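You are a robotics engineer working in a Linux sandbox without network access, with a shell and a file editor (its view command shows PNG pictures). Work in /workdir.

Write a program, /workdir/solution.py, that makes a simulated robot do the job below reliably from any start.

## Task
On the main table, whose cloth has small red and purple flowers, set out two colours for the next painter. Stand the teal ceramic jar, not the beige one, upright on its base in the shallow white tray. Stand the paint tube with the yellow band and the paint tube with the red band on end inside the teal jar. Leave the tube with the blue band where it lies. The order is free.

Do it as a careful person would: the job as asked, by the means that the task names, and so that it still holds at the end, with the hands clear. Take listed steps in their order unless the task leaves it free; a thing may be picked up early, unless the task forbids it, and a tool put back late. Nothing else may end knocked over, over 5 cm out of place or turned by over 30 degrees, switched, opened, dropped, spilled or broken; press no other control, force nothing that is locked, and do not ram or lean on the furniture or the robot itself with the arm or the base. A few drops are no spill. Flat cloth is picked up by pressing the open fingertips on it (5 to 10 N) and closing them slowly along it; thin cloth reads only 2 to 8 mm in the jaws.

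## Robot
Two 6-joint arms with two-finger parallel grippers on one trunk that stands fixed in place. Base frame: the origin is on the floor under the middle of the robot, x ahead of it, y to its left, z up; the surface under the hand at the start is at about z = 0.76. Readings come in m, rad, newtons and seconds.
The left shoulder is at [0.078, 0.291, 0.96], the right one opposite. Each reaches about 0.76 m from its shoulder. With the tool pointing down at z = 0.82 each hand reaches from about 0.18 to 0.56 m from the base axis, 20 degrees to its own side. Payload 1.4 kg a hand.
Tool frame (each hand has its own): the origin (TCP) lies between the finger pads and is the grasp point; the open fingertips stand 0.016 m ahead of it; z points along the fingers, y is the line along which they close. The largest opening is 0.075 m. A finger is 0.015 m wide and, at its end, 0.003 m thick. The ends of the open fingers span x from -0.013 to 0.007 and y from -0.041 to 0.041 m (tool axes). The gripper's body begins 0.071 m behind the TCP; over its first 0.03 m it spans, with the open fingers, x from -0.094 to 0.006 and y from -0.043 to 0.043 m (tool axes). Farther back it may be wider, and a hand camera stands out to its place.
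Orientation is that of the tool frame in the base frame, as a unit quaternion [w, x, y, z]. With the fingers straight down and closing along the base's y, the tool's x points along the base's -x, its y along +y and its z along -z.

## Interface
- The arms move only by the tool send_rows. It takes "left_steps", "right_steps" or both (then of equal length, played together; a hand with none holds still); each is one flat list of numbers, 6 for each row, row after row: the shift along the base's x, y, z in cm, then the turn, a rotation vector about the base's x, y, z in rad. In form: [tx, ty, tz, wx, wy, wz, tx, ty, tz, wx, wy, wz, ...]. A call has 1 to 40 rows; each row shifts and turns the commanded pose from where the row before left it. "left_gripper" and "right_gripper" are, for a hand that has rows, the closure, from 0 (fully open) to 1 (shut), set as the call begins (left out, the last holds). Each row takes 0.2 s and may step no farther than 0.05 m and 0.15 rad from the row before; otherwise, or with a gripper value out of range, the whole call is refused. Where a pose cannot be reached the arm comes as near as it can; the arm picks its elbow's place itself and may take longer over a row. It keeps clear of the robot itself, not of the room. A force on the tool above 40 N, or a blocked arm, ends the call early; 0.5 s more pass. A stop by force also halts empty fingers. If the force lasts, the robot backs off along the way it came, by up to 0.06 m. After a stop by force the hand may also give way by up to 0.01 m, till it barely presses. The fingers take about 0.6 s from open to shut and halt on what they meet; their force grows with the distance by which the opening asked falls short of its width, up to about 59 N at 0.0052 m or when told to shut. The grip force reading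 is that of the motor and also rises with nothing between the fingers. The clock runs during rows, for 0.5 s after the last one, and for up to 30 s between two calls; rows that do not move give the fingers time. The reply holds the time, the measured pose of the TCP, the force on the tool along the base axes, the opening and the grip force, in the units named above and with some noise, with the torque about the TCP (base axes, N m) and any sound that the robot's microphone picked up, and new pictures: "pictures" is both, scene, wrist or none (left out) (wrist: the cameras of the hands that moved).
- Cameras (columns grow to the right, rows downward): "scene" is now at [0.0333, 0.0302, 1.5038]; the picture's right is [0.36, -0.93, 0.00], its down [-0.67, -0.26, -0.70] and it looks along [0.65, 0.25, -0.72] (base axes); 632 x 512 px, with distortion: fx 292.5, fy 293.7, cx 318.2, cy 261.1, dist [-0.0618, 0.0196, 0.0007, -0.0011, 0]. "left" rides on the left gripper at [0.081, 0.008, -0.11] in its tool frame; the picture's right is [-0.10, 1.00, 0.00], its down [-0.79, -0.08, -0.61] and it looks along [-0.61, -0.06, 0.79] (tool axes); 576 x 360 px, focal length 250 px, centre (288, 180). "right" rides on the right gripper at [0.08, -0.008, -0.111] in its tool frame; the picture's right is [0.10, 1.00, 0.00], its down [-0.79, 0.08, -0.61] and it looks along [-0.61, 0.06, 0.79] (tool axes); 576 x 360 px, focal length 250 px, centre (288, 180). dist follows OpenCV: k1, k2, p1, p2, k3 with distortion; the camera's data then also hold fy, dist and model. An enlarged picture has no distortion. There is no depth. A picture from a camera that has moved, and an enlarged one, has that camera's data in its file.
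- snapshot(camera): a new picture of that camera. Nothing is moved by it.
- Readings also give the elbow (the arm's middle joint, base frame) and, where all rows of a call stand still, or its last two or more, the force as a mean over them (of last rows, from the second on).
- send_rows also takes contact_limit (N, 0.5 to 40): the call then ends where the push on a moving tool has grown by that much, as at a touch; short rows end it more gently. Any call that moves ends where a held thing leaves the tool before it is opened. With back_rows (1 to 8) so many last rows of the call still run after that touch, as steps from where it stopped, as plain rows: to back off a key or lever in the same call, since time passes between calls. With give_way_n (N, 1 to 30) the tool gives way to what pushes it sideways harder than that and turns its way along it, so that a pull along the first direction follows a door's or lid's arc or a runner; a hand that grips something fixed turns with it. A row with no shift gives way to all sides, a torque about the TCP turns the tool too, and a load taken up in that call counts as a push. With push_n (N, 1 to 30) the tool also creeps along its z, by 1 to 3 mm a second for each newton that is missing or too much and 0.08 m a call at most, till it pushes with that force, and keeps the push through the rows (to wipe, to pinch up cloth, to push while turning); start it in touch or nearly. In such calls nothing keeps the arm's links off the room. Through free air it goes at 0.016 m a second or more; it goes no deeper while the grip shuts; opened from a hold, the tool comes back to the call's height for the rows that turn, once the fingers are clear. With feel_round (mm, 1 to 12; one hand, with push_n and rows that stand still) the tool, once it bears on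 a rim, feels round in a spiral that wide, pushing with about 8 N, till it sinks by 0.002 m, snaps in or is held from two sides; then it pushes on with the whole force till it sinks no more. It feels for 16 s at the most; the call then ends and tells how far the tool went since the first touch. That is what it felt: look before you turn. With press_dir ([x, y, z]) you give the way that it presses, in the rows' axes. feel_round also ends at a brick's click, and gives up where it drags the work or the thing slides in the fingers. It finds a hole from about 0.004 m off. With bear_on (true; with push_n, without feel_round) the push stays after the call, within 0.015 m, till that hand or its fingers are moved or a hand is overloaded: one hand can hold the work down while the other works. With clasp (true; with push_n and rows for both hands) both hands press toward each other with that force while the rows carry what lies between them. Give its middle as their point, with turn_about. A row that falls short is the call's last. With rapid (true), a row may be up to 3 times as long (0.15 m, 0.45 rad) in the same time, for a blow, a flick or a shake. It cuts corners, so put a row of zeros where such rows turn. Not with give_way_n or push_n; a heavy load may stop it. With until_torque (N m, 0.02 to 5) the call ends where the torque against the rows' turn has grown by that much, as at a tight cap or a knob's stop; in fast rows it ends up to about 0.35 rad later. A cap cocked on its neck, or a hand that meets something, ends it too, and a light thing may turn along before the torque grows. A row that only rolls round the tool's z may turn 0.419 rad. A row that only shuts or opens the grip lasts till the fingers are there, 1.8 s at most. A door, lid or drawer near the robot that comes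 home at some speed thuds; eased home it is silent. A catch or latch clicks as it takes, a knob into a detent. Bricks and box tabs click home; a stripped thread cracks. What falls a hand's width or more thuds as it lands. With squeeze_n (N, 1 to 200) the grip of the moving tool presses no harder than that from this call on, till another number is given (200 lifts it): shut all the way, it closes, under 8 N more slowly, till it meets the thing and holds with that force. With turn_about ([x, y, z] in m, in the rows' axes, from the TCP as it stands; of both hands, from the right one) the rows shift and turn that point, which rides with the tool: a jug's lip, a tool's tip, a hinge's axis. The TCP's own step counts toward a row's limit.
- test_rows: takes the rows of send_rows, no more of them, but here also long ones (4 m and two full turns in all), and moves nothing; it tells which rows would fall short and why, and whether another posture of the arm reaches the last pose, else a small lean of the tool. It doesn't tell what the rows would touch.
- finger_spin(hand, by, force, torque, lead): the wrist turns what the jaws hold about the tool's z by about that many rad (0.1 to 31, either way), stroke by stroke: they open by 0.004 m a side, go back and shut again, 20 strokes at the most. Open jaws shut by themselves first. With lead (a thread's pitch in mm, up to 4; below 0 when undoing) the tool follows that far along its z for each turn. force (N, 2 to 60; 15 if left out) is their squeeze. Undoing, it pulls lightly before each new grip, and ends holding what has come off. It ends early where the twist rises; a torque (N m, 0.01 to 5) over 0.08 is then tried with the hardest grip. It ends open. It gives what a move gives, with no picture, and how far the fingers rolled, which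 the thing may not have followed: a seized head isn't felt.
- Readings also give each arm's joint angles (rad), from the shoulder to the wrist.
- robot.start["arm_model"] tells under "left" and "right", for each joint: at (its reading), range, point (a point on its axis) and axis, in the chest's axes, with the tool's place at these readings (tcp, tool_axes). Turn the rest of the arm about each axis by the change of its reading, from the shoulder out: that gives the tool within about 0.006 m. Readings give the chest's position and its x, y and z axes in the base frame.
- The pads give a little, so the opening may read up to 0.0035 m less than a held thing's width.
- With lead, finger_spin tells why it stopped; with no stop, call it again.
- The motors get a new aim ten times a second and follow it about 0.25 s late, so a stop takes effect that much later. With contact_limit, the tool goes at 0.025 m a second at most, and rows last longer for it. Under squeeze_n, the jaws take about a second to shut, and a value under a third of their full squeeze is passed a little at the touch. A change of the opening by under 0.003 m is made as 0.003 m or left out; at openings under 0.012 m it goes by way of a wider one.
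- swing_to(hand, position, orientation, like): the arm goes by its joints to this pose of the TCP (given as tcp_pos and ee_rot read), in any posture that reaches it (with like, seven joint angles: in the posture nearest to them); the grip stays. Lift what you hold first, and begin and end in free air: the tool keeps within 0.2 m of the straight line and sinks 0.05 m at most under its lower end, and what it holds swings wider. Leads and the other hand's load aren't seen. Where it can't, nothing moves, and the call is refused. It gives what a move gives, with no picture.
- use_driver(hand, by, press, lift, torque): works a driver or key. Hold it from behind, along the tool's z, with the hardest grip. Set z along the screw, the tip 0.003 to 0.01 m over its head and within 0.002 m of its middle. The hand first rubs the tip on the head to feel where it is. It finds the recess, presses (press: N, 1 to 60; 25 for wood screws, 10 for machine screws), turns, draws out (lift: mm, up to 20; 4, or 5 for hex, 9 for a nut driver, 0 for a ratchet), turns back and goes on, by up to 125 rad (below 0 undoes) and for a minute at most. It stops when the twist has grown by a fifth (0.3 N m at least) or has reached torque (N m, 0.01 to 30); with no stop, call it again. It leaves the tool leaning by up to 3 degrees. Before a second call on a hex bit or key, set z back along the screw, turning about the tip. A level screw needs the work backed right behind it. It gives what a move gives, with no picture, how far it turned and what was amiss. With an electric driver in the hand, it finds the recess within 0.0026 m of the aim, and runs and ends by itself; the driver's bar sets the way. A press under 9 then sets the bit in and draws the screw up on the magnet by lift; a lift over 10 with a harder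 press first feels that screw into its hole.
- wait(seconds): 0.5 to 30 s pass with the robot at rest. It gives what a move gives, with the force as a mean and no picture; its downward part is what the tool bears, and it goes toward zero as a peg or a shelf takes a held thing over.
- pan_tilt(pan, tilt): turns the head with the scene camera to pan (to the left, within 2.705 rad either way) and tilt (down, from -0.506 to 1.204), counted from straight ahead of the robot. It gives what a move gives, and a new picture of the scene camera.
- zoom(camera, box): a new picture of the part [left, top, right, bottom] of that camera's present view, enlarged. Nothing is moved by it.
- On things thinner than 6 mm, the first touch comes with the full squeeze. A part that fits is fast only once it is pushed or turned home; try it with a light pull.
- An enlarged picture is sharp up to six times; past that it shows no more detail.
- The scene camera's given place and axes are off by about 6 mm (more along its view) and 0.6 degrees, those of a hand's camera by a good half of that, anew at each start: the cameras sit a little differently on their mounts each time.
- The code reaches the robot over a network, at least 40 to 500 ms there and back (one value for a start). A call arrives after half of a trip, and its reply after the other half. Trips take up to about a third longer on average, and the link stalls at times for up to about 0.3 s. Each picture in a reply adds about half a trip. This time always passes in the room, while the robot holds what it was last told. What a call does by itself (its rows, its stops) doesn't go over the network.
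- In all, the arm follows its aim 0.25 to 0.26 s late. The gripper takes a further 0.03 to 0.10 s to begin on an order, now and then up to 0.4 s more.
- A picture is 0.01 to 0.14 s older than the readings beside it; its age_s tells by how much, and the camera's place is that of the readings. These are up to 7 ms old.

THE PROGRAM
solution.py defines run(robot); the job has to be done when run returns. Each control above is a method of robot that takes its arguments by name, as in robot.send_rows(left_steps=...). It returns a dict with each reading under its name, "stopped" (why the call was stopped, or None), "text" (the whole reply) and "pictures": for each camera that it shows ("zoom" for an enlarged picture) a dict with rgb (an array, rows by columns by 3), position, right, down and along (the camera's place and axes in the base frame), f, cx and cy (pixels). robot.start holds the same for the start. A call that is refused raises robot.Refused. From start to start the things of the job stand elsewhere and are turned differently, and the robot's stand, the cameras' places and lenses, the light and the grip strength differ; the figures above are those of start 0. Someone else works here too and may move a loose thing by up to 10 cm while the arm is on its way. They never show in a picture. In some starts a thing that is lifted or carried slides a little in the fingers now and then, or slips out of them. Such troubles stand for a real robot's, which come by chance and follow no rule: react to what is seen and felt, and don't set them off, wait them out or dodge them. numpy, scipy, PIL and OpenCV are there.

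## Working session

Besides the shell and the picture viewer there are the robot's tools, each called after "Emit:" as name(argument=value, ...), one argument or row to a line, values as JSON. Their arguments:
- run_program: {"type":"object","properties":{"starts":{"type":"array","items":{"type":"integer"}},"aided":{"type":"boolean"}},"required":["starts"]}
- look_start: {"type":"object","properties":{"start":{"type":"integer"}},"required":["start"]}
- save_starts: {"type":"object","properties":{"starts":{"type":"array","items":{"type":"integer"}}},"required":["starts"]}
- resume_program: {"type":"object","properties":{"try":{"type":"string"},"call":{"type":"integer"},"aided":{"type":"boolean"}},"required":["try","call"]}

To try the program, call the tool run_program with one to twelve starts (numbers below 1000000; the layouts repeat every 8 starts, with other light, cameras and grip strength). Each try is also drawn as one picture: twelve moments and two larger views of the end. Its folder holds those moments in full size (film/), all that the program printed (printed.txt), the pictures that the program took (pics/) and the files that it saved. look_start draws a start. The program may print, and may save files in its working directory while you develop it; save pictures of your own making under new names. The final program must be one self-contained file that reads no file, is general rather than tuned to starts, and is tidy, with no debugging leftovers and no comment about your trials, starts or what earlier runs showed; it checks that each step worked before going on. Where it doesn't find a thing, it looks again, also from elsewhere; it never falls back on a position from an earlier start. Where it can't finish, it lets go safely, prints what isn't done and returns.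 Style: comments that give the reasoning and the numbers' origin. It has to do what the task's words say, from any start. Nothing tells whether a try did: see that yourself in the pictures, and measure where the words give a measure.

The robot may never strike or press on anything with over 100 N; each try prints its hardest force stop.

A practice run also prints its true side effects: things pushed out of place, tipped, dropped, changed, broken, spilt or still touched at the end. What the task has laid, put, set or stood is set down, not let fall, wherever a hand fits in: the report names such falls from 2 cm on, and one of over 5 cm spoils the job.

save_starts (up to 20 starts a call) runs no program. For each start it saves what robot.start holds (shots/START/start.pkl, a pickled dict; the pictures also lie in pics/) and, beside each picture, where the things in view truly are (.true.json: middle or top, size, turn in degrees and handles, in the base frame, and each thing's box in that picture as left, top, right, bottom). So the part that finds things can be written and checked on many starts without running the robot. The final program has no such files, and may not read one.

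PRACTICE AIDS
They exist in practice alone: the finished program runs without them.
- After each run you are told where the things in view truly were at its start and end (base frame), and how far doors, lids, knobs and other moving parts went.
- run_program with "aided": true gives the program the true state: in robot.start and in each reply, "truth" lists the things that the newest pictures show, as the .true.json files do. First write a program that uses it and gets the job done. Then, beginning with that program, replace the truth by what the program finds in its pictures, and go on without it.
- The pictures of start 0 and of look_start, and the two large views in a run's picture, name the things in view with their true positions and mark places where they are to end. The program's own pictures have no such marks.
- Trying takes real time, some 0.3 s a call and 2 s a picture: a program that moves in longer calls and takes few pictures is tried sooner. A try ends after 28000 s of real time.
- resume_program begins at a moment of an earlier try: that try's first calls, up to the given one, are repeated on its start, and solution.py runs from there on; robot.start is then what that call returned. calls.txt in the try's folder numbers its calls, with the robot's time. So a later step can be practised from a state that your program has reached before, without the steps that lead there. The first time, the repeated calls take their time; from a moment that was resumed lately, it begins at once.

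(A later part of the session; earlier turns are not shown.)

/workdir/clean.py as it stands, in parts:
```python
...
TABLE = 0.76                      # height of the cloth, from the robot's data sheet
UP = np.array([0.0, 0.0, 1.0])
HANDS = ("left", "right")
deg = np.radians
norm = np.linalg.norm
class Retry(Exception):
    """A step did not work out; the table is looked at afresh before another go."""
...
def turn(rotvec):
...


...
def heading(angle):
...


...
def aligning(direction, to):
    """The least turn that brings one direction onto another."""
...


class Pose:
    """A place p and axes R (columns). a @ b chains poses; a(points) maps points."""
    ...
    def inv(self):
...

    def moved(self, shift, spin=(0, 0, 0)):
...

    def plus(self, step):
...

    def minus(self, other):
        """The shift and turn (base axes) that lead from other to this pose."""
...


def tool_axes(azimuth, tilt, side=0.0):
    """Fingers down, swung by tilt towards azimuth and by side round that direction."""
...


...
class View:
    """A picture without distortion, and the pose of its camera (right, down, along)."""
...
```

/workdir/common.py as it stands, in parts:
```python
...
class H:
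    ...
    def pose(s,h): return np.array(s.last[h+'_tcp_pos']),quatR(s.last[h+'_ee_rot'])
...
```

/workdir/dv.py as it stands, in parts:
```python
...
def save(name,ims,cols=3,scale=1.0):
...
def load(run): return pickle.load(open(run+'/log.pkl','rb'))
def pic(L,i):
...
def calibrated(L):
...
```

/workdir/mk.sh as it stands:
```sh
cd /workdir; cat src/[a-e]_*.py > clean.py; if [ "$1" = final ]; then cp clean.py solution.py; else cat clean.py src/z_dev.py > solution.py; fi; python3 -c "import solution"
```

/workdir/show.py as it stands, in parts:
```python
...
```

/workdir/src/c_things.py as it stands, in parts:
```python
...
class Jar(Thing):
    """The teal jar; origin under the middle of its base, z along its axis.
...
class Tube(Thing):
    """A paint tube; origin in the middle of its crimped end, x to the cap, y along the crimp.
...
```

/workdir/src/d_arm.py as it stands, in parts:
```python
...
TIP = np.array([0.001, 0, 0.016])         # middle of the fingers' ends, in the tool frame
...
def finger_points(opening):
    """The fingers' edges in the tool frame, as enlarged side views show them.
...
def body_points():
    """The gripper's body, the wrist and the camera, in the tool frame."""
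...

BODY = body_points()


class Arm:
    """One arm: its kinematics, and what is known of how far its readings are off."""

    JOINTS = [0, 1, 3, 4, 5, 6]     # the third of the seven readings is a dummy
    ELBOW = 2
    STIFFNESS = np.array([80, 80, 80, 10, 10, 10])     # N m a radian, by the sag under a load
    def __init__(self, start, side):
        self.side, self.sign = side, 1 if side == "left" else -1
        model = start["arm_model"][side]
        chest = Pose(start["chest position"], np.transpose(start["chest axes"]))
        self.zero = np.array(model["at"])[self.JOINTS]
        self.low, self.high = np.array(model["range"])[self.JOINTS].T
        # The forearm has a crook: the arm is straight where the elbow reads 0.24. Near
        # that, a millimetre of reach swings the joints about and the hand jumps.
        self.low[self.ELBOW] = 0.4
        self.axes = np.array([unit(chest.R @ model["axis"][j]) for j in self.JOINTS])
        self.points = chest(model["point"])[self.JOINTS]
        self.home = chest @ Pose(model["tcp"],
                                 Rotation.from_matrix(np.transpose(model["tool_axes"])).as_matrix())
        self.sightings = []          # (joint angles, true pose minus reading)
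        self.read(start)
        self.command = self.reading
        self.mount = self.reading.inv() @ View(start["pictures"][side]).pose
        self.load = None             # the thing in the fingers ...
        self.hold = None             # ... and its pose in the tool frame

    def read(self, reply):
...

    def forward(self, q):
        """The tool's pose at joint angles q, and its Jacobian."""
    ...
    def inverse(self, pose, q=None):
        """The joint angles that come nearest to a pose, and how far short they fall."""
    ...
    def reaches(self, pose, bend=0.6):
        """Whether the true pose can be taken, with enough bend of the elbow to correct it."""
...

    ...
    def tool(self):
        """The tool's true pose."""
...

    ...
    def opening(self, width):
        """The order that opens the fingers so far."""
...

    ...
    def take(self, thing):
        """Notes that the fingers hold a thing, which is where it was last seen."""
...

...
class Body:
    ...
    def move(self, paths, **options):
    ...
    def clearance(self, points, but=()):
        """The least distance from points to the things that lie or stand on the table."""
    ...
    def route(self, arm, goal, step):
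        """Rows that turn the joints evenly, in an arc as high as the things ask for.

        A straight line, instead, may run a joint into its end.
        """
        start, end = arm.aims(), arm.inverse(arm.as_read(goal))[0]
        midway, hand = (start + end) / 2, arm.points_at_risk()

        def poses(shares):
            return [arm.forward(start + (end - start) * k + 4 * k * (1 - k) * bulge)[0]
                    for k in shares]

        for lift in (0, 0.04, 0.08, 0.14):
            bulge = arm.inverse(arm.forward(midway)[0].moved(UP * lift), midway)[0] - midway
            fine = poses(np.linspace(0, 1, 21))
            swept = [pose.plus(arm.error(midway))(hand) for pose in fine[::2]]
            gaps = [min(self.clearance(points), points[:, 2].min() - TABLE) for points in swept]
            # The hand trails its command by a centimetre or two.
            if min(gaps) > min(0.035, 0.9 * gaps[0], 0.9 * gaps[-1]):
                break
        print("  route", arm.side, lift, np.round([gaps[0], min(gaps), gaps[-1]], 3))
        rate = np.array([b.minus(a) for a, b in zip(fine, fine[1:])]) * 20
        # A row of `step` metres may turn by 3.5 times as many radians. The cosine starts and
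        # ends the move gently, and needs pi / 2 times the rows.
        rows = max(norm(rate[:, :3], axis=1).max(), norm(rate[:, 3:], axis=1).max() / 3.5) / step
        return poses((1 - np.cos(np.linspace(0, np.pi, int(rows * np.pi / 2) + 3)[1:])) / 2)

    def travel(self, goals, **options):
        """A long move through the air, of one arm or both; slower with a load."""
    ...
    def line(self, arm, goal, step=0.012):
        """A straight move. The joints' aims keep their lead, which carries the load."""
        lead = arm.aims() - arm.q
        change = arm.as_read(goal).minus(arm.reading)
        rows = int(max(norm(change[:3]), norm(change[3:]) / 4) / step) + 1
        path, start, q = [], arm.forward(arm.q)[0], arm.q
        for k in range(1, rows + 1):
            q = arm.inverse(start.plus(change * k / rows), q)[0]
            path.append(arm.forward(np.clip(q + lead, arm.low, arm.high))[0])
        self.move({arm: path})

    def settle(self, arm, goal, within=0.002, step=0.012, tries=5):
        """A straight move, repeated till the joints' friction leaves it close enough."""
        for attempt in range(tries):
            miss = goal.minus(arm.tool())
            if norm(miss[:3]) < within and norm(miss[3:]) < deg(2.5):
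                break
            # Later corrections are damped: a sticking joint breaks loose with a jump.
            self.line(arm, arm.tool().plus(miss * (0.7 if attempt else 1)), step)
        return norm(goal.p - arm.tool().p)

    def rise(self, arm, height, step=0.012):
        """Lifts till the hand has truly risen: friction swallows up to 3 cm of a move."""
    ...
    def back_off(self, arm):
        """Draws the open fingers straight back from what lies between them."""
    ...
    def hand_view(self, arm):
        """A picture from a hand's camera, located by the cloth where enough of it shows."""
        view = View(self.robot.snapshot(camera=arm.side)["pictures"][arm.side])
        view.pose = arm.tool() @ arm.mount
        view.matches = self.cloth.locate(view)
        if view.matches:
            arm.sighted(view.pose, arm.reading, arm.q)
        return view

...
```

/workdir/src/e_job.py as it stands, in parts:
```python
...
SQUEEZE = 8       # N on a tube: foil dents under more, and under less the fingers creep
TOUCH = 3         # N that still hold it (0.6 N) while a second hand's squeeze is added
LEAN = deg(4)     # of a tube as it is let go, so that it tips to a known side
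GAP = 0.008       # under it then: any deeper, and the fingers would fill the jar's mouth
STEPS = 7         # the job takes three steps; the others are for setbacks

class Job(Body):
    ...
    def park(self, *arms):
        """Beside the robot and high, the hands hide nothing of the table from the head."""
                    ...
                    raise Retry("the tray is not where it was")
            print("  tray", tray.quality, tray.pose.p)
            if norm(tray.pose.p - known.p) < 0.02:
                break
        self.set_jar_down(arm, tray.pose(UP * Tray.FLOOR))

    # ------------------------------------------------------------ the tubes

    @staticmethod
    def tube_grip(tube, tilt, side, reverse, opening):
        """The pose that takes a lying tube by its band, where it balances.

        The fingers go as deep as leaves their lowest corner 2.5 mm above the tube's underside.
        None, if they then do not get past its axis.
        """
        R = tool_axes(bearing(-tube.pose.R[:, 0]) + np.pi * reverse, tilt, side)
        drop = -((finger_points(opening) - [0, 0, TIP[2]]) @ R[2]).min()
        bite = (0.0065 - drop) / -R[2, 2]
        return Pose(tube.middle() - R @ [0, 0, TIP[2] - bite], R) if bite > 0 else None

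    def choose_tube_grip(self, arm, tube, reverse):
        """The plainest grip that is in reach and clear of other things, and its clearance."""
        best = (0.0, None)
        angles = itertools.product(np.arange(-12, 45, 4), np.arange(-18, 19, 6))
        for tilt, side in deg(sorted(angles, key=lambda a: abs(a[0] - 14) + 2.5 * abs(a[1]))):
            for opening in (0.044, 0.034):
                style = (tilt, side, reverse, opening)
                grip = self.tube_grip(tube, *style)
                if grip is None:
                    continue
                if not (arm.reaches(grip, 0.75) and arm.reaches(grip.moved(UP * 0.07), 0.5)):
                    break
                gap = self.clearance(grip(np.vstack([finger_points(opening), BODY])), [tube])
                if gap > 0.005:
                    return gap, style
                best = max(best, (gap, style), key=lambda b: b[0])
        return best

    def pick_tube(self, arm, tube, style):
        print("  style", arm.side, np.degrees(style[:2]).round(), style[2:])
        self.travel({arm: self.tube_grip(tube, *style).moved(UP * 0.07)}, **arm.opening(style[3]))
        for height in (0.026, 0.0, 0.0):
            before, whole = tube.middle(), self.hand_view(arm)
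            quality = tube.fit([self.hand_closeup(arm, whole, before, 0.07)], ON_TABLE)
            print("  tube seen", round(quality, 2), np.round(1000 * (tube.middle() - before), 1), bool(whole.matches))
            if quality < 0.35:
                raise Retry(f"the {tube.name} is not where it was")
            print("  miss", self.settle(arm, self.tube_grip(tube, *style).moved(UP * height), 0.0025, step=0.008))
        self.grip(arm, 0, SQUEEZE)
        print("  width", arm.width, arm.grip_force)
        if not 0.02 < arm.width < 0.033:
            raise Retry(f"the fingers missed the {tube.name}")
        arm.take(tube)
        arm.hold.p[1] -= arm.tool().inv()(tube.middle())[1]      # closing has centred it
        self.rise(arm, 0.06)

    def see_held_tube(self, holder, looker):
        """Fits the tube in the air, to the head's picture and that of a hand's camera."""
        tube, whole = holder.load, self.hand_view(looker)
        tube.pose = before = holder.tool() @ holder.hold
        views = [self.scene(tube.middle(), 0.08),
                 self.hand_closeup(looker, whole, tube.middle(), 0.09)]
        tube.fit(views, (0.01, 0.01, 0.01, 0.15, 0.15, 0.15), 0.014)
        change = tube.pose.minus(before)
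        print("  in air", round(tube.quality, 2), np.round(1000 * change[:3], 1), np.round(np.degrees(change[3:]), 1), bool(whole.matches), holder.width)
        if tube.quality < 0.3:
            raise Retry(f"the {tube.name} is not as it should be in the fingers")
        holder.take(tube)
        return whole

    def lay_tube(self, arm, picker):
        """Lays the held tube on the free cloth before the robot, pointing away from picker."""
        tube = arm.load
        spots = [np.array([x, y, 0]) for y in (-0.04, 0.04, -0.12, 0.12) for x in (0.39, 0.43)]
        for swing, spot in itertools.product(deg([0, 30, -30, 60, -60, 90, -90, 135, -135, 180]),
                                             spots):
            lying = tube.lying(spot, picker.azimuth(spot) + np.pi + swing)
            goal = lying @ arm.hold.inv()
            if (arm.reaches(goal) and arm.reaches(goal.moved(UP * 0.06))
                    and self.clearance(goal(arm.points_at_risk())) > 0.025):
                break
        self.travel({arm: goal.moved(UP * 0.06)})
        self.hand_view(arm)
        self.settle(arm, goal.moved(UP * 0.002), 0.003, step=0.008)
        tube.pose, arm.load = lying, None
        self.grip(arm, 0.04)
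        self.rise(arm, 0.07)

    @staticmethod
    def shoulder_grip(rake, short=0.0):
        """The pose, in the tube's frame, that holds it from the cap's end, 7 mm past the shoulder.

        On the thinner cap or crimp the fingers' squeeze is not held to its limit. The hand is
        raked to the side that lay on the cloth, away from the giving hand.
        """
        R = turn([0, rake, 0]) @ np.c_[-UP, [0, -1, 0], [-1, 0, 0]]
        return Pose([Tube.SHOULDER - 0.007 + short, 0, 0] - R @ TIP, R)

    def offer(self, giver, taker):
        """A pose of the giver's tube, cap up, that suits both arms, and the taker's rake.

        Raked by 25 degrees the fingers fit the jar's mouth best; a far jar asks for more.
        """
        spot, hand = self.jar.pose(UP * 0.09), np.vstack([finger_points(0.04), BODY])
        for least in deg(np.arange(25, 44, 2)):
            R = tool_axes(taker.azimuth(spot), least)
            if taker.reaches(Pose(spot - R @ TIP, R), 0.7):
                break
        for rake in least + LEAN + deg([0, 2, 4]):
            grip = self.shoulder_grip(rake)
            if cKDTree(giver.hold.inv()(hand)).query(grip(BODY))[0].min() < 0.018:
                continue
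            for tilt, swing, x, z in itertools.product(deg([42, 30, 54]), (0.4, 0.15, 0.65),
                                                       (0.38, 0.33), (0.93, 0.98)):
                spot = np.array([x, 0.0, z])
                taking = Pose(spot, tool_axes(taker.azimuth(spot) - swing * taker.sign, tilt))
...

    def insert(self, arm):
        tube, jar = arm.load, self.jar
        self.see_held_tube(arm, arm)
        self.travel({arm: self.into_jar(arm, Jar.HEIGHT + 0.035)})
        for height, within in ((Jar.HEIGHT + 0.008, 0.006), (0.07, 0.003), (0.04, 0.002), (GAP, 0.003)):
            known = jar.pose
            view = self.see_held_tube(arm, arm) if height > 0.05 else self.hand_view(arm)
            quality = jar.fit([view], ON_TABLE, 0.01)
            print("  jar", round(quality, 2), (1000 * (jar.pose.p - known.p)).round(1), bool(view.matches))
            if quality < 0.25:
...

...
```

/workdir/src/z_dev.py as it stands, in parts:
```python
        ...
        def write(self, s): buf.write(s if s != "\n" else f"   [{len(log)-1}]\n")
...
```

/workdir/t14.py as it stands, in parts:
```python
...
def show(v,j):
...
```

View /workdir/m.png

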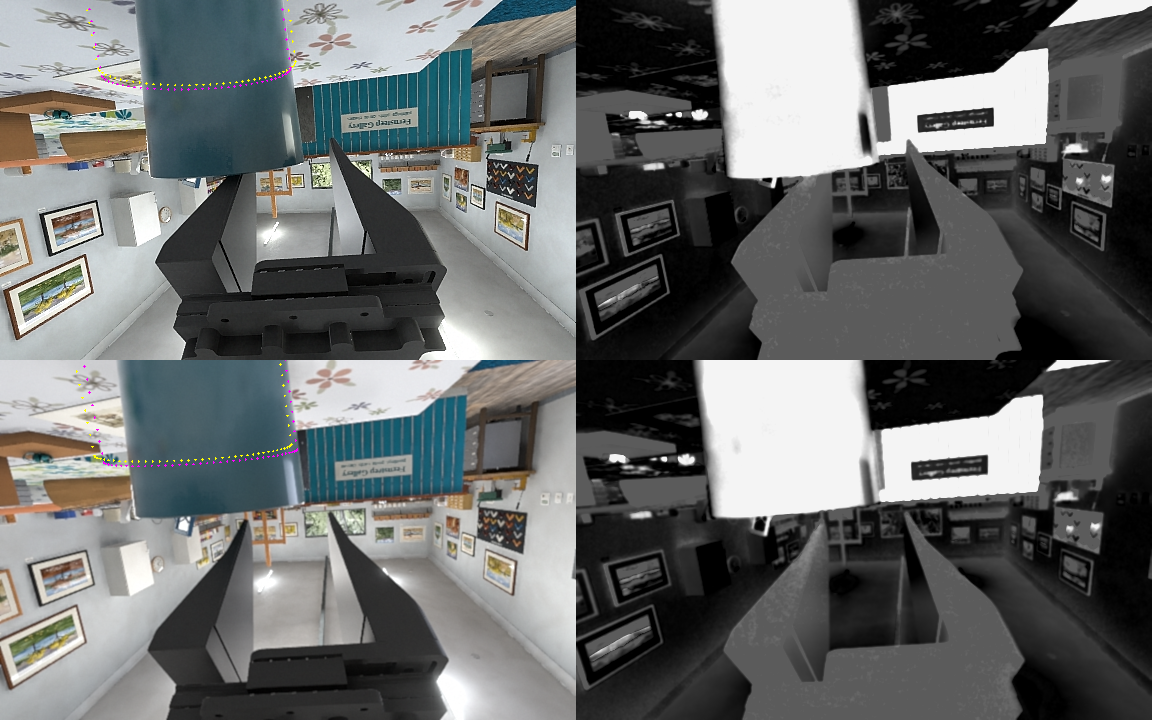

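```bash
cd /workdir && cat > t32.py <<'EOF'
from dv import *
import sys,glob
for run in sys.argv[1:]:
    L=load(run); arms={s:Arm(L[0][2],s) for s in HANDS}; out=[]
    for i,(n,k,r) in enumerate(L):
        if 'left_tcp_pos' in r:
            for a in arms.values(): a.read(r)
        if n=='snapshot' and k['camera'] in HANDS:
            a=arms[k['camera']]; d=pic(L,i).pose.minus(a.reading@a.mount)
            if norm(d[:3])>0.001: out.append(f"{i}:{(1000*d[:3]).round(0)} q3={a.q[2]:.2f}")
    print(run,out)
EOF
python3 t32.py runs/041_start* runs/040_start1; python3 show.py runs/041_start0 21 27 left; python3 -c "
from dv import *
L=load('runs/041_start0'); print(L[25][2].keys(), L[25][2]['text'], L[25][2]['pictures']['left'].keys()); print(L[24][2]['text'])"
```

```text
runs/041_start0 ['25:[-2.  0. -5.] q3=0.50', '35:[ 2. -1.  7.] q3=0.46', '45:[ 3. -1.  9.] q3=0.43', '55:[ 1.  0. -1.] q3=0.52', '65:[ 0.  1. -2.] q3=0.49', '75:[ 3. -0.  8.] q3=0.42', '85:[ 4. -1. 12.] q3=0.42']
runs/041_start2 ['32:[ 0. -1.  2.] q3=0.46', '36:[ 0. -1.  1.] q3=0.49', '44:[-0.  0.  1.] q3=0.87', '72:[ 1. -0.  0.] q3=0.80', '82:[-1. -1.  1.] q3=1.85', '111:[-0. -1.  1.] q3=1.92', '123:[ 0. -0.  1.] q3=0.73', '174:[-0. -1.  0.] q3=1.89', '187:[-1. -1.  0.] q3=1.83']
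runs/041_start3 ['14:[ 1. -0.  1.] q3=1.59', '15:[1. 1. 1.] q3=1.54', '23:[ 0. -0.  1.] q3=1.48', '25:[-1. -0. -2.] q3=0.46', '35:[ 1. -1.  1.] q3=0.69', '81:[-0.  1. -0.] q3=0.84', '85:[0. 1. 0.] q3=0.99', '88:[-1.  1. -1.] q3=1.02', '101:[-0.  1. -0.] q3=1.06', '108:[-0.  1. -0.] q3=1.19', '114:[-1.  2.  2.] q3=2.18', '118:[-0. -1.  1.] q3=1.67', '123:[-0. -1.  1.] q3=1.77', '131:[-1. -1.  1.] q3=1.82', '141:[-1. -1.  1.] q3=1.82', '185:[-1.  1. -0.] q3=1.49', '189:[ 0. -1.  1.] q3=1.92', '193:[-0. -1.  1.] q3=2.00', '197:[ 0. -1.  1.] q3=2.04', '207:[ 0. -1.  1.] q3=1.98', '211:[ 0. -0.  1.] q3=0.70', '215:[ 0. -1. -0.] q3=0.72', '235:[-0. -1.  0.] q3=0.73']
runs/041_start4 ['23:[ 1. -0.  1.] q3=1.48', '25:[-1.  0. -1.] q3=0.51', '33:[ 2. -1.  1.] q3=1.48', '35:[-2.  0. -4.] q3=0.56', '37:[1. 0. 1.] q3=0.54', '47:[ 1. -0.  1.] q3=1.56', '56:[ 1. -0.  1.] q3=0.61', '60:[ 1. -0.  1.] q3=0.73', '64:[ 1. -1.  1.] q3=0.82', '69:[ 1. -0.  1.] q3=1.93', '100:[-1.  0. -0.] q3=1.48', '104:[ 1. -1.  1.] q3=1.82', '109:[ 1. -1.  0.] q3=1.92', '117:[ 0. -1.  0.] q3=1.98', '126:[ 1. -1.  0.] q3=1.95', '156:[ 1. -1.  0.] q3=0.90', '181:[ 1. -1.  0.] q3=1.87', '189:[ 1. -1.  0.] q3=1.94', '196:[ 1. -1.  0.] q3=1.98', '204:[ 1. -1.  0.] q3=1.98', '218:[ 1. -0. -1.] q3=0.79', '230:[ 1. -1.  0.] q3=0.96']
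runs/041_start5 ['15:[ 1. -0.  1.] q3=1.69', '23:[ 0. -0.  1.] q3=1.49', '25:[ 0. -1.  1.] q3=0.48', '28:[ 0. -0.  1.] q3=0.54', '70:[-1.  1.  0.] q3=1.63', '74:[-1. -1.  1.] q3=1.93', '78:[-1. -1.  1.] q3=2.01', '82:[-1. -1.  1.] q3=2.04', '93:[-1. -1.  1.] q3=2.00', '105:[-0.  0.  1.] q3=0.90', '121:[-1.  1. -0.] q3=0.98', '137:[ 1. -0.  1.] q3=0.97', '147:[-1. -1.  1.] q3=1.81', '152:[-1. -1.  1.] q3=1.90', '167:[-1. -0.  0.] q3=1.87', '193:[-1.  0. -0.] q3=1.02']
runs/041_start6 ['27:[-0.  0. -2.] q3=0.58', '70:[1. 1. 1.] q3=1.50', '74:[ 1. -1. -0.] q3=1.84', '80:[ 1. -1. -0.] q3=1.93', '85:[ 1. -0. -0.] q3=1.95', '95:[ 1. -0.  0.] q3=1.94', '124:[ 2. -0.  1.] q3=0.92', '150:[ 1. -0. -0.] q3=1.76', '158:[ 1. -0. -0.] q3=1.84', '173:[ 1. -0.  0.] q3=1.79', '202:[ 1. -0.  1.] q3=0.93']
runs/040_start1 ['15:[1. 1. 0.] q3=1.53', '20:[ 4. -0.  8.] q3=0.48', '25:[ 1. -1.  1.] q3=0.58', '28:[ 1. -0.  1.] q3=0.62', '34:[ 1. -0.  1.] q3=0.86', '64:[-1.  1.  1.] q3=1.49', '112:[-0.  1. -0.] q3=1.00', '133:[-0.  1.  1.] q3=1.43', '175:[ 0.  1. -0.] q3=1.01']
22 26 [ 429.1 -267.3  -30.6   13.7  -50.3  -48.3] [0.681  0.2078 0.9743] [-4.8, 1.5, 0.0] 0.0451 0.0 [ 0.164  0.63   1.506 -0.237  1.614 -0.052]  
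24 9 [ 97.7 -14.  -33.2   0.6   3.2  -0.4] [0.7825 0.1909 0.9567] [-0.2, 0.8, 0.3] 0.0451 0.1 [ 0.161  1.215  0.497  0.194  1.606 -0.058]  
26 1 [0. 0. 0. 0. 0. 0.] [0.7812 0.1908 0.9479] [-12.2, 1.6, -0.3] 0.0451 0.0 [ 0.162  1.227  0.489  0.211  1.606 -0.058]  
27 31 [-530.5  284.4   66.2  -12.8   46.9   48.8] [0.2545 0.4739 1.0046] [2.8, 0.8, 2.7] 0.0451 0.0 [-0.703 -0.169  1.876  1.112  1.593 -0.08 ]  
dict_keys(['stopped', 'text', 'taken', 'pictures']) taken dict_keys(['position', 'right', 'down', 'along', 'f', 'cx', 'cy', 'age_s', 'rgb'])
t: 59.7
left_tcp_pos: [0.7825, 0.1909, 0.9567]
left_ee_rot: [0.579, 0.078, 0.811, -0.015]
left_force: [-0.2, 0.8, 0.3]
left_torque: [-0.02, -0.02, 0.04]
left_width: 0.0451
left_finger_force: 0.1
left_joint angles: [0.161, 1.215, 0.0, 0.497, 0.194, 1.606, -0.058]
left_elbow: [0.324, 0.2569, 1.0519]
right_tcp_pos: [0.2524, -0.474, 1.0035]
right_ee_rot: [0.143, 0.348, 0.925, -0.054]
right_force: [2.2, -0.6, 1.4]
right_torque: [-0.02, -0.02, -0.01]
right_width: 0.0751
right_finger_force: 0.1
right_joint angles: [-0.735, -0.161, 0.0, 1.871, 1.124, 1.567, -0.016]
right_elbow: [0.044, -0.285, 1.2211]
left joints allow a turn about the tool's z of: [1.92, -2.094]
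chest position: [-0.0002, 0.0003, 0.96]
chest axes: [[1.0, 0.0, 0.0], [0.0, 1.0, 0.0], [0.0, 0.0, 1.0]]
head pan, tilt: [0.0, 0.899]
```

```bash
cd /workdir && cat > solution.py <<'EOF'
import numpy as np, cv2
def run(robot):
    for k in range(14):
        p = robot.snapshot(camera="left")["pictures"]["left"]
        rgb = p["rgb"].astype(int)
        col = rgb[:, 200:215].mean(1)
        teal = (np.minimum(col[:,1], col[:,2]) - col[:,0]) > 12
        row = np.flatnonzero(~teal[20:])[0] + 20
        r = robot.wait(seconds=0.5)
        print(np.round(p["position"], 4), round(p["age_s"], 2), row, "|", r["t"], r["left_tcp_pos"], r["left_joint angles"][1:5:2], r["left_force"])
EOF
```

```text
(no output)
```

Emit:
resume_program(
  try="runs/041_start0",
  call=24,
)

```text
start 0: the program ran to its end; ended at 92 s after 28 calls; force stops 0; side effects: none; picture: runs/043_start0/film.png
truly, at the start (base frame, m): brush jar middle [0.78, 0.16, 0.825], turned 90.0 degrees; white paint tray top [0.58, 0.16, 0.763], turned 90.0 degrees; lemon yellow paint tube middle [0.518, -0.05, 0.771], turned -174.0 degrees; brush jar top [0.78, 0.16, 0.764], turned 90.0 degrees; cadmium red paint tube middle [0.518, -0.1, 0.771], turned 178.0 degrees; ultramarine paint tube middle [0.518, -0.149, 0.771], turned 170.0 degrees; paint tray middle [0.58, 0.16, 0.772], turned 90.0 degrees; drawing pencil middle [0.52, -0.34, 0.764], turned 110.0 degrees
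truly, at the end (base frame, m): brush jar middle [0.78, 0.16, 0.825], turned 90.0 degrees; white paint tray top [0.58, 0.16, 0.763], turned 90.0 degrees; lemon yellow paint tube middle [0.518, -0.05, 0.771], turned -174.0 degrees; cadmium red paint tube middle [0.518, -0.1, 0.771], turned 178.0 degrees; brush jar middle [0.926, 0.135, 0.825], turned 90.0 degrees; paint tray middle [0.58, 0.16, 0.772], turned 90.0 degrees; silk flower sprig middle [0.72, -0.05, 0.78], turned 100.0 degrees; drawing pencil middle [0.52, -0.34, 0.764], turned 110.0 degrees; smudged mount middle [1.0, -0.06, 0.761], turned 93.0 degrees; paper sign middle [0.54, -0.64, 0.76], its own corners [[0.658, -0.501, 0.76], [0.449, -0.483, 0.76], [0.423, -0.779, 0.76], [0.632, -0.797, 0.76]], 100% lying open
[0.6522 0.2203 0.9121] 0.03 177 | 62.0 [0.7813, 0.1908, 0.948] [1.227, 0.489] [-11.3, 2.1, -1.0]
[0.6528 0.22   0.912 ] 0.04 125 | 64.3 [0.7813, 0.1907, 0.9481] [1.227, 0.489] [-11.4, 2.5, -0.4]
[0.6528 0.22   0.9121] 0.04 125 | 66.6 [0.7814, 0.1907, 0.9482] [1.227, 0.487] [-10.7, 2.9, -0.5]
[0.6529 0.2199 0.9121] 0.03 125 | 68.9 [0.7814, 0.1906, 0.9483] [1.229, 0.487] [-10.8, 3.2, 0.1]
[0.653  0.2199 0.9122] 0.02 125 | 71.2 [0.7815, 0.1906, 0.9483] [1.229, 0.485] [-10.8, 2.3, 0.1]
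[0.653  0.2199 0.9122] 0.02 125 | 73.6 [0.7815, 0.1905, 0.9484] [1.229, 0.485] [-9.6, 1.1, -0.7]
[0.6531 0.2198 0.9122] 0.04 125 | 75.9 [0.7815, 0.1905, 0.9484] [1.229, 0.483] [-9.2, 2.1, 0.0]
[0.6531 0.2198 0.9122] 0.03 125 | 78.2 [0.7816, 0.1904, 0.9485] [1.229, 0.483] [-9.6, 1.3, 0.4]
[0.6532 0.2198 0.9122] 0.05 125 | 80.5 [0.7816, 0.1904, 0.9485] [1.23, 0.483] [-8.9, 2.0, -0.2]
[0.6528 0.2195 0.9123] 0.03 125 | 82.9 [0.7816, 0.1904, 0.9485] [1.23, 0.482] [-8.5, 1.4, -0.3]
[0.6529 0.2195 0.9123] 0.03 125 | 85.2 [0.7817, 0.1903, 0.9485] [1.23, 0.482] [-8.6, 1.9, 0.4]
[0.6529 0.2195 0.9123] 0.01 125 | 87.5 [0.7817, 0.1903, 0.9485] [1.23, 0.482] [-9.0, 2.6, 0.6]
[0.6529 0.2194 0.9123] 0.03 125 | 89.8 [0.7817, 0.1903, 0.9485] [1.23, 0.482] [-8.3, 1.0, -0.2]
[0.653  0.2194 0.9123] 0.03 125 | 92.2 [0.7813, 0.1902, 0.9485] [1.232, 0.48] [-5.9, 0.2, -0.3]
```

```bash
cd /workdir && python3 - <<'EOF'
s=open('src/d_arm.py').read()
s=s.replace('''        self.mount = self.reading.inv() @ View(start["pictures"][side]).pose
''','''        self.given_mount = self.reading.inv() @ View(start["pictures"][side]).pose
        self.mount = self.given_mount
''')
old=s[s.index('        rows = int(max(norm(change[:3]), norm(change[3:]) / 4) / step) + 1'):s.index('    def settle(')]
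new='''        rows = int(max(norm(change[:3]), norm(change[3:]) / 4) / step) + 1
        path, start, q = [], arm.forward(arm.q)[0], arm.q
        for share in eased(rows):
            q = arm.inverse(start.plus(change * share), q)[0]
            path.append(arm.forward(np.clip(q + lead, arm.low, arm.high))[0])
        # A stretched arm swings on for about a second, by more than its readings show.
        self.move({arm: path + path[-1:] * (5 if q[arm.ELBOW] < 0.8 else 1)})

'''
s=s.replace(old,new)
s=s.replace('''        # A row of `step` metres may turn by 3.5 times as many radians. The cosine starts and
        # ends the move gently, and needs pi / 2 times the rows.
''','''        # A row of `step` metres may turn by 3.5 times as many radians.
''')
s=s.replace('''        return poses((1 - np.cos(np.linspace(0, np.pi, int(rows * np.pi / 2) + 3)[1:])) / 2)
''','''        return poses(eased(rows + 1))
''')
s=s.replace('''BODY = body_points()

''','''BODY = body_points()


def eased(rows):
    """Shares of a way that begin and end gently, and step no faster than `rows` even ones."""
    return (1 - np.cos(np.linspace(0, np.pi, int(rows * np.pi / 2) + 1)[1:])) / 2

''')
s=s.replace('''        view.pose = arm.tool() @ arm.mount
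        view.matches''','''        arm.reading = view.pose @ arm.given_mount.inv()      # newer than the last move's
        view.pose = arm.tool() @ arm.mount
        view.matches''')
open('src/d_arm.py','w').write(s)

s=open('src/e_job.py').read()
s=s.replace('''TOUCH = 3         # N that still hold it (0.6 N) while a second hand's squeeze is added
''','')
a=s.index('    @staticmethod\n    def shoulder_grip'); b=s.index('    def insert(self, arm):')
s=s[:a]+'''    @staticmethod
    def shoulder_grip(rake, flip, short=0.0):
        """The pose, in the tube's frame, that holds it from the cap's end, 7 mm past the shoulder.

        One finger is under the tube and one on top; flip (1 or -1) tells which. On the thinner
        cap or crimp the fingers' squeeze would not be held to its limit.
        """
        R = np.c_[[0, -flip, 0], flip * UP, [-1, 0, 0]] @ turn([0, -rake, 0])
        return Pose([Tube.SHOULDER - 0.007 + short, 0, 0] - R @ TIP, R)

    def offer(self, giver, taker):
        """A pose of the tube, aslant on its crimp, that suits both arms, and the taker's grip.

        Raked by 27 degrees the fingers fit the jar's mouth best; a far jar asks for more.
        """
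        spot = self.jar.pose(UP * 0.09)
        for rake in deg(np.arange(27, 44, 2)):
            R = tool_axes(taker.azimuth(spot), rake)
            if taker.reaches(Pose(spot - R @ TIP, R), 0.7):
                break
        giving_hand = giver.hold.inv()(np.vstack([finger_points(0.046), BODY]))
        for flip in (taker.sign, -taker.sign):
            grip = self.shoulder_grip(rake, flip)
            gap = cKDTree(giving_hand).query(grip(BODY))[0].min()
            print("  hands", flip, gap)
            if gap < 0.015:
                continue
            hands = np.vstack([giving_hand, grip(np.vstack([finger_points(CRADLE), BODY]))])
            for slope, swing, x, y in itertools.product(deg([40, 48]), (0.0, 0.4, -0.4),
                                                        (0.42, 0.37), (-0.04, 0.04, -0.12)):
                foot = np.array([x, y * taker.sign, TABLE + Tube.REST * np.cos(slope)])
                yaw = taker.azimuth(foot) + np.pi + swing
                pose = Pose(foot, turn(UP * yaw) @ turn([0, -slope, 0]))
                if (self.clearance(pose(hands)) > 0.03 and pose(hands)[:, 2].min() > TABLE + 0.015
                        and giver.reaches(pose @ giver.hold.inv(), 0.8)
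                        and all(taker.reaches(pose @ self.shoulder_grip(rake, flip, short), 0.8)
                                for short in (0, 0.07))):
                    print("  offer", np.degrees([rake, slope]).round(), flip, swing, x, y)
                    return pose, (rake, flip)
        return None

    def hand_over(self, giver, taker, offered, style):
        """The other hand takes the tube from its end: only so does it reach the jar's floor.

        Two hands' squeezes together would burst it. So the giver leans it from the cloth onto
        the taker's lower finger, and lets go before the taker shuts.
        """
        tube = giver.load
        self.travel({giver: offered.moved(UP * 0.035) @ giver.hold.inv()})
        self.see_held_tube(giver, giver)
        print("  miss", self.settle(giver, offered @ giver.hold.inv(), 0.002, 0.008))
        self.see_held_tube(giver, giver)
        self.travel({taker: tube.pose @ self.shoulder_grip(*style, 0.07)}, **taker.opening(CRADLE))
        for short in (0.034, 0.0, 0.0):
            self.see_held_tube(giver, taker)
            print("  miss", self.settle(taker, tube.pose @ self.shoulder_grip(*style, short), 0.002, 0.008))
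        print("  foot", tube.pose.p)
        giver.load = None
        self.grip(giver, 0.046)
        self.grip(taker, 0, SQUEEZE)
        print("  width", taker.width, taker.grip_force)
        if not 0.016 < taker.width < 0.028:
            raise Retry(f"the other hand got no hold on the {tube.name}")
        taker.take(tube)
        self.back_off(giver)
        self.park(giver)
        self.rise(taker, 0.04)

    def hanging(self, arm, foot, lean):
        """The tool's pose that has the held tube's flat end at foot, and its cap to one side.

        High up, where the arm's reach is shorter, the cap has to lean to the robot as well.
        """
        azimuth = arm.azimuth(foot)
        for back in deg(np.arange(0, 30, 2)):
            R = tool_axes(azimuth, deg(25))
            axis = turn(UP * azimuth) @ [-np.tan(back), np.tan(lean), 1]
            R = aligning(R @ arm.hold.R[:, 0], axis) @ R
            pose = Pose(foot - R @ arm.hold.p, R)
            if arm.reaches(pose, 0.7):
                return pose
        raise Retry("the jar is out of reach")

    def into_jar(self, arm, height):
        """The tool's pose on the way down into the jar, with the tube so high above its floor.

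        At the end the fingers are in the middle of the mouth. The first tube, let go, tips to
        the left wall; the second leans more, so that its foot comes down beside the first's.
        """
        lean, aside = (2 * LEAN, -0.002) if self.inside else (LEAN, 0.002)
        foot = self.jar.pose(UP * (Jar.FLOOR + GAP))
        fingers = self.hanging(arm, foot, lean)(finger_points(arm.width))
        mouth = self.jar.pose(UP * Jar.HEIGHT)
        fingers = fingers[np.abs(fingers[:, 2] - mouth[2]) < 0.005, :2]
        if len(fingers):
            foot[:2] += mouth[:2] - cv2.minEnclosingCircle(np.float32(fingers * 1000))[0] / np.array(1000)
        foot += aside * heading(arm.azimuth(foot) + np.pi / 2)
        return self.hanging(arm, foot + UP * (height - GAP), lean)

'''+s[b:]
s=s.replace('''LEAN = deg(4) ''','''CRADLE = 0.033    # the opening that takes its shoulder in, with 5 mm to spare on each side
LEAN = deg(4) ''')
s=s.replace("STEPS = 7 ","STEPS = 6 ")
open('src/e_job.py','w').write(s)
EOF
bash mk.sh; cat > t33.py <<'EOF'
from dv import *
import io,contextlib,time
L=load('runs/041_start2')
with contextlib.redirect_stdout(io.StringIO()): J=calibrated(L)
taker,giver=J.arms
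J.jar.pose=Pose([0.58,0.16,0.763])
for tube in J.tubes:
    gap,style=J.choose_tube_grip(giver,tube,False); print(gap,style)
    for tilt in (style[0],deg(24),deg(28)):
        g=J.tube_grip(tube,tilt,*style[1:]); giver.load=tube; giver.hold=g.inv()@tube.pose
        t=time.time(); o=J.offer(giver,taker); print(time.time()-t)
        if o: print(giver.inverse(o[0]@giver.hold.inv())[0], taker.inverse(o[0]@J.shoulder_grip(*o[1]))[0], taker.inverse(o[0]@J.shoulder_grip(*o[1],0.07))[0])
    giver.load=None
print(taker.low,taker.high)
EOF
python3 t33.py
```

```text
0.008664387405640631 (np.float64(0.20943951023931956), np.float64(0.0), False, 0.044)
  hands 1 0.03449279367930875
  offer [27. 40.] 1 0.0 0.42 -0.04
0.019585847854614258
[0.4755 0.9755 1.2093 1.1037 1.1771 1.2028] [ 0.6132  0.4051  2.4764 -0.5577  0.9923 -1.6803] [ 0.5821  0.0557  2.648  -0.3652  0.9698 -1.7064]
  hands 1 0.00925822642758694
  hands -1 0.009258226427586941
0.00442051887512207
  hands 1 0.0008229118981057303
  hands -1 0.0008229118981057303
0.004221439361572266
0.008632020922315022 (np.float64(0.20943951023931956), np.float64(0.0), False, 0.044)
  hands 1 0.03449279367930888
  offer [27. 40.] 1 0.0 0.42 -0.04
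0.019478321075439453
[0.4755 0.9755 1.2093 1.1037 1.1771 1.2028] [ 0.6132  0.4051  2.4764 -0.5577  0.9923 -1.6803] [ 0.5821  0.0557  2.648  -0.3652  0.9698 -1.7064]
  hands 1 0.009258226427587288
  hands -1 0.009258226427587288
0.004338979721069336
  hands 1 0.0008229118981054382
  hands -1 0.0008229118981054202
0.004491567611694336
[-2.5831 -1.5359  0.4    -1.5359  0.0349 -2.0595] [3.0194 2.0595 3.0543 1.5359 3.1067 2.0595]
```

Emit:
run_program(
  starts=[2],
  aided=true,
)

```text
start 2: the program ran to its end; ended at 538 s after 314 calls; force stops 0; side effects: none; picture: runs/044_start2/film.png
truly, at the start (base frame, m): brush jar middle [0.78, 0.16, 0.825], turned 90.0 degrees; white paint tray top [0.58, 0.16, 0.763], turned 90.0 degrees; lemon yellow paint tube middle [0.518, -0.05, 0.771], turned -174.0 degrees; cadmium red paint tube middle [0.518, -0.1, 0.771], turned 178.0 degrees; ultramarine paint tube middle [0.518, -0.15, 0.771], turned 170.0 degrees; paint tray middle [0.58, 0.16, 0.772], turned 90.0 degrees; drawing pencil middle [0.52, -0.34, 0.764], turned 110.0 degrees
truly, at the end (base frame, m): brush jar middle [0.584, 0.162, 0.829], turned 88.0 degrees; lemon yellow paint tube middle [0.606, 0.168, 0.819], turned 57.0 degrees; cadmium red paint tube middle [0.406, -0.042, 0.771], turned 149.0 degrees; ultramarine paint tube middle [0.518, -0.15, 0.771], turned 170.0 degrees; paint tray middle [0.58, 0.16, 0.772], turned 90.0 degrees; silk flower sprig middle [0.72, -0.05, 0.78], turned 100.0 degrees; drawing pencil middle [0.52, -0.34, 0.764], turned 110.0 degrees; red ink pad middle [0.74, -0.28, 0.767], turned 90.0 degrees
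Setback: the other hand got no hold on the yellow tube   [101]
Setback: a move ended early (stopped in row 5 (right hand): the held thing left the tool; the commanded pose is now the measured one)   [206]
Setback: a move ended early (stopped in row 6 (left hand): the held thing left the tool; the commanded pose is now the measured one)   [263]
Setback: the other hand got no hold on the red tube   [314]
Not done   [314]
```

```bash
cd /workdir && grep -v -E "route|survey" runs/044_start2/out.txt | cut -c1-150 | sed -n 1,90p
```

```text
  mount left [ 5.7 -0.1 -7.9]   [15]
  mount right [ 1.7  0.  -2.4]   [15]
  scene [-0.29 -0.19] 1.0105 4   [15]
  tilt 71.0 0.0117   [21]
  jar seen 0.84 [-7.2  2.4  0.7] False 1.499   [23]
  tilt 72.0 0.0108   [23]
  jar seen 0.9 [-16.6  10.7  -0.9] False 0.45   [25]
  tilt 75.0 0.0086   [25]
  jar seen 0.87 [-1.5 -0.5 -6.3] False 0.644   [31]
  miss [  8.3  -4.5 -14.2]   [31]
  jar seen 0.82 [-0.2  0.2 -1.5] False 0.607   [35]
  miss [ 5.  -3.7  1.2]   [35]
  width 0.0039 54.5   [36]
  held 0.87 [  2.  15.  -8. 176.   1.  -0.] 0.0022   [40]
  head 0.75 [ -7.  -3.   2. -17.   6.   0.] [0.7521 0.1703 0.8118] [ 0.0125 -0.1641  0.9864]   [41]
  held 1.0 [ -6.  22. -10.  72. -50.  -0.] 0.0025   [45]
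  head 0.8 [ 0. -9.  6.  7. 37.  0.] [0.5776 0.169  0.8188] [-0.0261 -0.0795  0.9965]   [46]
  tray 0.8 [0.5786 0.1568 0.76  ]   [46]
  down [ 1.  3. -2. -2.  7. 13.]   [50]
  style right [12.  0.] (False, 0.044)   [58]
  tube seen 0.97 [0.1 0.2 0. ] True   [61]
  miss 0.0005707387391637027   [63]
  tube seen 0.93 [ 0.3 -0.1  0. ] True   [65]
  miss 0.0017028021849016842   [66]
  tube seen 0.91 [ 0.2  0.1 -0. ] True   [68]
  miss 0.001268100594503583   [68]
  width 0.0266 8.9   [69]
  hands 1 0.032958185799779355   [71]
  offer [27. 40.] 1 0.0 0.42 -0.04   [71]
  in air 0.75 [ 1.1  0.7 -0.3] [-0.3  0.6  0.9] True 0.0266   [75]
  miss 0.001822971631640524   [77]
  in air 0.76 [-0.2 -0.2 -0.1] [ 0.2 -0.2 -0.5] True 0.0266   [80]
  in air 0.66 [-1.7 -2.  -0.8] [ 0.4 -1.1 -3. ] True 0.0266   [84]
  miss 0.0009541660059046321   [86]
  in air 0.64 [0.2 0.6 0.3] [-1.   1.1  1.5] True 0.0266   [89]
  miss 0.0014456944147361018   [92]
  in air 0.58 [1.8 1.4 0.2] [ 1.  -1.5  1.6] True 0.0266   [95]
  miss 0.0018219005570220908   [99]
  foot [ 0.4201 -0.0407  0.7655]   [99]
  width 0.0 0.0   [101]
Setback: the other hand got no hold on the yellow tube   [101]
  recover left None 0.0 [0.3715 0.0126 0.8207]   [102]
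  recover right None 0.0456 [ 0.3902 -0.0139  0.8092]   [102]
  style right [12.  0.] (False, 0.044)   [111]
  tube seen 1.0 [0.2 0.1 0. ] True   [114]
  miss 0.0015257906137570365   [116]
  tube seen 0.89 [ 0.3 -0.1  0. ] True   [118]
  miss 0.0007542696284177637   [119]
  tube seen 0.77 [ 0.2 -0.2  0. ] True   [121]
  miss 0.0011209209598088935   [121]
  width 0.0262 10.3   [122]
  hands 1 0.034327764391416445   [124]
  offer [27. 40.] 1 0.0 0.42 -0.04   [124]
  in air 0.76 [ 0.8  1.9 -0.8] [0.  0.8 1.4] True 0.0262   [128]
  miss 0.0012953485550067372   [130]
  in air 0.77 [-0.4 -0.7  0.5] [ 0.  -0.6 -0.9] True 0.0262   [133]
  in air 0.68 [-1.6 -2.8  0. ] [-1.3 -1.  -2.2] True 0.0262   [137]
  miss 0.0016050190200340342   [140]
  in air 0.68 [0.2 0.1 1.1] [-1.9  1.1  1.5] True 0.0262   [143]
  miss 0.0017089436144695086   [145]
  in air 0.6 [2.1 1.7 0.3] [ 1.  -2.   1.8] True 0.0262   [148]
  miss 0.0013807794232785775   [151]
  foot [ 0.4204 -0.0424  0.7649]   [151]
  width 0.0214 10.7   [153]
  in air 0.84 [ 5.6 -7.5 -0.4] [-4.6 -2.8 -2.3] True 0.0213   [159]
  in air 0.79 [-1.3  0.1 -2.1] [0.8 3.3 1.4] True 0.0213   [163]
  jar 0.83 [ 0.1 -0.8  0. ] True   [163]
  miss 0.001255736148933866 0.777   [164]
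  in air 0.72 [-0.1 -0.2 -0. ] [ 0.  -0.2 -1.3] True 0.0213   [167]
  jar 0.67 [-0.3  0.   0. ] True   [167]
  miss 0.0035396578480283544 0.719   [170]
  jar 0.62 [-0.3  0.3  0. ] True   [171]
  miss 0.002806343928425969 0.696   [174]
  jar 0.63 [-0.2 -0.1  0. ] True   [175]
  miss 0.0026939135084061714 0.831   [176]
  foot [  1.9 -19.1  13.6]   [177]
  peek [0.5847247102944003, 0.1593435699348443, 0.763] [0.5617909731517812, 0.1750414522751805, 1.0846855964718873] [2.5555164445123926, -0.7810402421
  style right [12.  0.] (False, 0.044)   [189]
  tube seen 1.0 [ 0.  -0.1  0. ] True   [192]
  miss 0.001304259128476017   [193]
  tube seen 0.89 [ 0.4 -0.  -0. ] True   [195]
  miss 0.004391409323149169   [200]
  tube seen 0.89 [ 0.2 -0.1 -0. ] True   [202]
  miss 0.0015768012392341892   [204]
  width 0.0265 5.7   [205]
  stopped stopped in row 5 (right hand): the held thing left the tool; the commanded pose is now the measured one   [206]
Setback: a move ended early (stopped in row 5 (right hand): the held thing left the tool; the commanded pose is now the measured one)   [206]
  recover left None 0.075 [0.2526 0.4718 0.9985]   [207]
  recover right red tube 0.0 [ 0.5076 -0.1007  0.8116]   [207]
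  peek [0.5847973736334637, 0.15936490842597797, 0.763] [0.556889721672369, 0.17213470710759785, 1.0868763085454827] [2.562276401905364, -0.7822606781
```

```bash
cd /workdir && grep -v -E "route|survey" runs/044_start2/out.txt | cut -c1-150 | sed -n 91,150p; python3 show.py runs/044_start2 96 102 left; python3 - <<'EOF'
from dv import *
L=load('runs/044_start2')
ims=[pic(L,i).rgb for i in (93,94,95,79,158,159)]
save('m.png',ims,2,1.0)
for i in (80,84,89,95,148,159,163):
    print(i,[(t['centre'],t['yaw'],t.get('tilt')) for t in L[i][2].get('truth',[]) if 'yellow' in t['name']])
EOF
```

```text
  style right [12.  0.] (False, 0.044)   [218]
  tube seen 1.0 [ 0.1 -0.1  0. ] True   [221]
  miss 0.0014402888404308248   [223]
  tube seen 0.92 [0.4 0.  0. ] True   [225]
  miss 0.0014193271275155755   [226]
  tube seen 0.95 [0.2 0.  0. ] True   [228]
  miss 0.0018412266634343104   [228]
  width 0.0267 9.2   [229]
  hands 1 0.033377990074259255   [231]
  offer [27. 40.] 1 0.0 0.42 -0.04   [231]
  in air 0.7 [0.5 0.6 0.7] [-0.5 -0.   0.4] True 0.0267   [235]
  miss 0.0014664924836515177   [237]
  in air 0.75 [0.2 0.1 0.2] [-0.2  0.1  0.3] True 0.0267   [240]
  in air 0.65 [-2.4 -3.  -0.8] [-2.   0.8 -1.1] True 0.0267   [244]
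  miss 0.0007028987296252215   [246]
  in air 0.66 [0.7 1.1 0.6] [-0.3  0.   1.1] True 0.0267   [249]
  miss 0.0016300724627701998   [251]
  in air 0.61 [ 3.   3.1 -0.1] [ 2.5 -2.7  2.3] True 0.0267   [254]
  miss 0.0017829310613031698   [258]
  foot [ 0.4205 -0.0379  0.7643]   [258]
  width 0.0186 8.0   [260]
  stopped stopped in row 6 (left hand): the held thing left the tool; the commanded pose is now the measured one   [263]
Setback: a move ended early (stopped in row 6 (left hand): the held thing left the tool; the commanded pose is now the measured one)   [263]
  recover left red tube 0.0 [0.3695 0.0148 0.8634]   [264]
  recover right None 0.0456 [ 0.2531 -0.4698  0.9999]   [264]
  peek [0.5847153037628053, 0.15932116593501444, 0.763] [0.5555799980100241, 0.17051107614340072, 1.0846256905706315] [2.563691366412993, -0.772364985
  style right [12.  0.] (False, 0.044)   [275]
  tube seen 1.0 [0.6 0.5 0. ] True   [278]
  miss 0.0016437653163177768   [280]
  tube seen 0.97 [ 0.2 -0.2  0. ] True   [282]
  miss 0.0016795689835378779   [283]
  tube seen 0.91 [ 0.3 -0.1  0. ] True   [285]
  miss 0.0017621408102505597   [285]
  width 0.0262 10.0   [286]
  hands 1 0.032804820147361365   [288]
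  offer [27. 40.] 1 0.0 0.42 -0.04   [288]
  in air 0.75 [0.8 1.5 0.1] [-0.4  0.9  1.5] True 0.0262   [292]
  miss 0.0019601049948190824   [293]
  in air 0.76 [-0.2 -0.4 -0.1] [-0.  -0.2 -0.4] True 0.0262   [296]
  in air 0.62 [-0.7 -1.3 -0.9] [-0.2 -0.4 -1.1] True 0.0262   [300]
  miss 0.0016479967347461189   [302]
  in air 0.68 [-1.1 -2.1  1.9] [-4.5  2.2  1.8] True 0.0262   [305]
  miss 0.0019642619410961595   [306]
  in air 0.57 [-1.1 -1.1  1.1] [-3.5  2.4  1.3] True 0.0262   [309]
  miss 0.0019608609847343015   [312]
  foot [ 0.4177 -0.0442  0.7659]   [312]
  width 0.0 0.0   [314]
Setback: the other hand got no hold on the red tube   [314]
Not done   [314]
96 4 [-0.8  0.7 -1.8  1.4 -1.3  1.5] [0.3852 0.015  0.8122] [1.2, 0.5, 1.1] 0.0335 0.0 [ 0.592  0.45   2.409 -0.478  0.986 -1.717]  
97 2 [-1.6 -0.1 -0.1 -0.  -0.1 -0. ] [0.3835 0.0148 0.8112] [2.2, 0.3, -0.3] 0.0335 0.0 [ 0.595  0.45   2.414 -0.483  0.99  -1.714]  
98 2 [-0.4  0.   0.6 -0.  -0.2 -0.1] [0.3835 0.0148 0.8111] [1.0, 1.1, 0.7] 0.0335 0.0 [ 0.595  0.45   2.414 -0.483  0.99  -1.714]  
99 2 [-0.4  0.   0.7 -0.  -0.2 -0.1] [0.3824 0.0148 0.8106] [1.5, -0.4, -0.1] 0.0335 0.1 [ 0.597  0.45   2.416 -0.483  0.99  -1.712]  
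100 1 [0. 0. 0. 0. 0. 0.] [0.381  0.0157 0.8094] [0.6, 0.5, -0.1] 0.0335 0.1 [ 0.597  0.45   2.419 -0.483  0.99  -1.714]  
101 6 [0. 0. 0. 0. 0. 0.] [0.3812 0.0156 0.8095] [1.2, -0.1, -0.6] 0.0 0.0 [ 0.597  0.45   2.421 -0.485  0.993 -1.714]  
102 1 [0. 0. 0. 0. 0. 0.] [0.3812 0.0156 0.8095] [1.8, -0.1, -1.0] 0.0 0.0 [ 0.597  0.45   2.421 -0.485  0.993 -1.714]  
80 [([0.394, -0.015, 0.801], 135.0, 35)]
84 [([0.394, -0.015, 0.801], 135.0, 35)]
89 [([0.394, -0.015, 0.801], 135.0, 35)]
95 [([0.394, -0.015, 0.801], 135.0, 35)]
148 [([0.394, -0.015, 0.798], 135.0, 33)]
159 [([0.394, -0.016, 0.826], 135.0, 29)]
163 [([0.584, 0.149, 0.98], 166.0, 89)]
```

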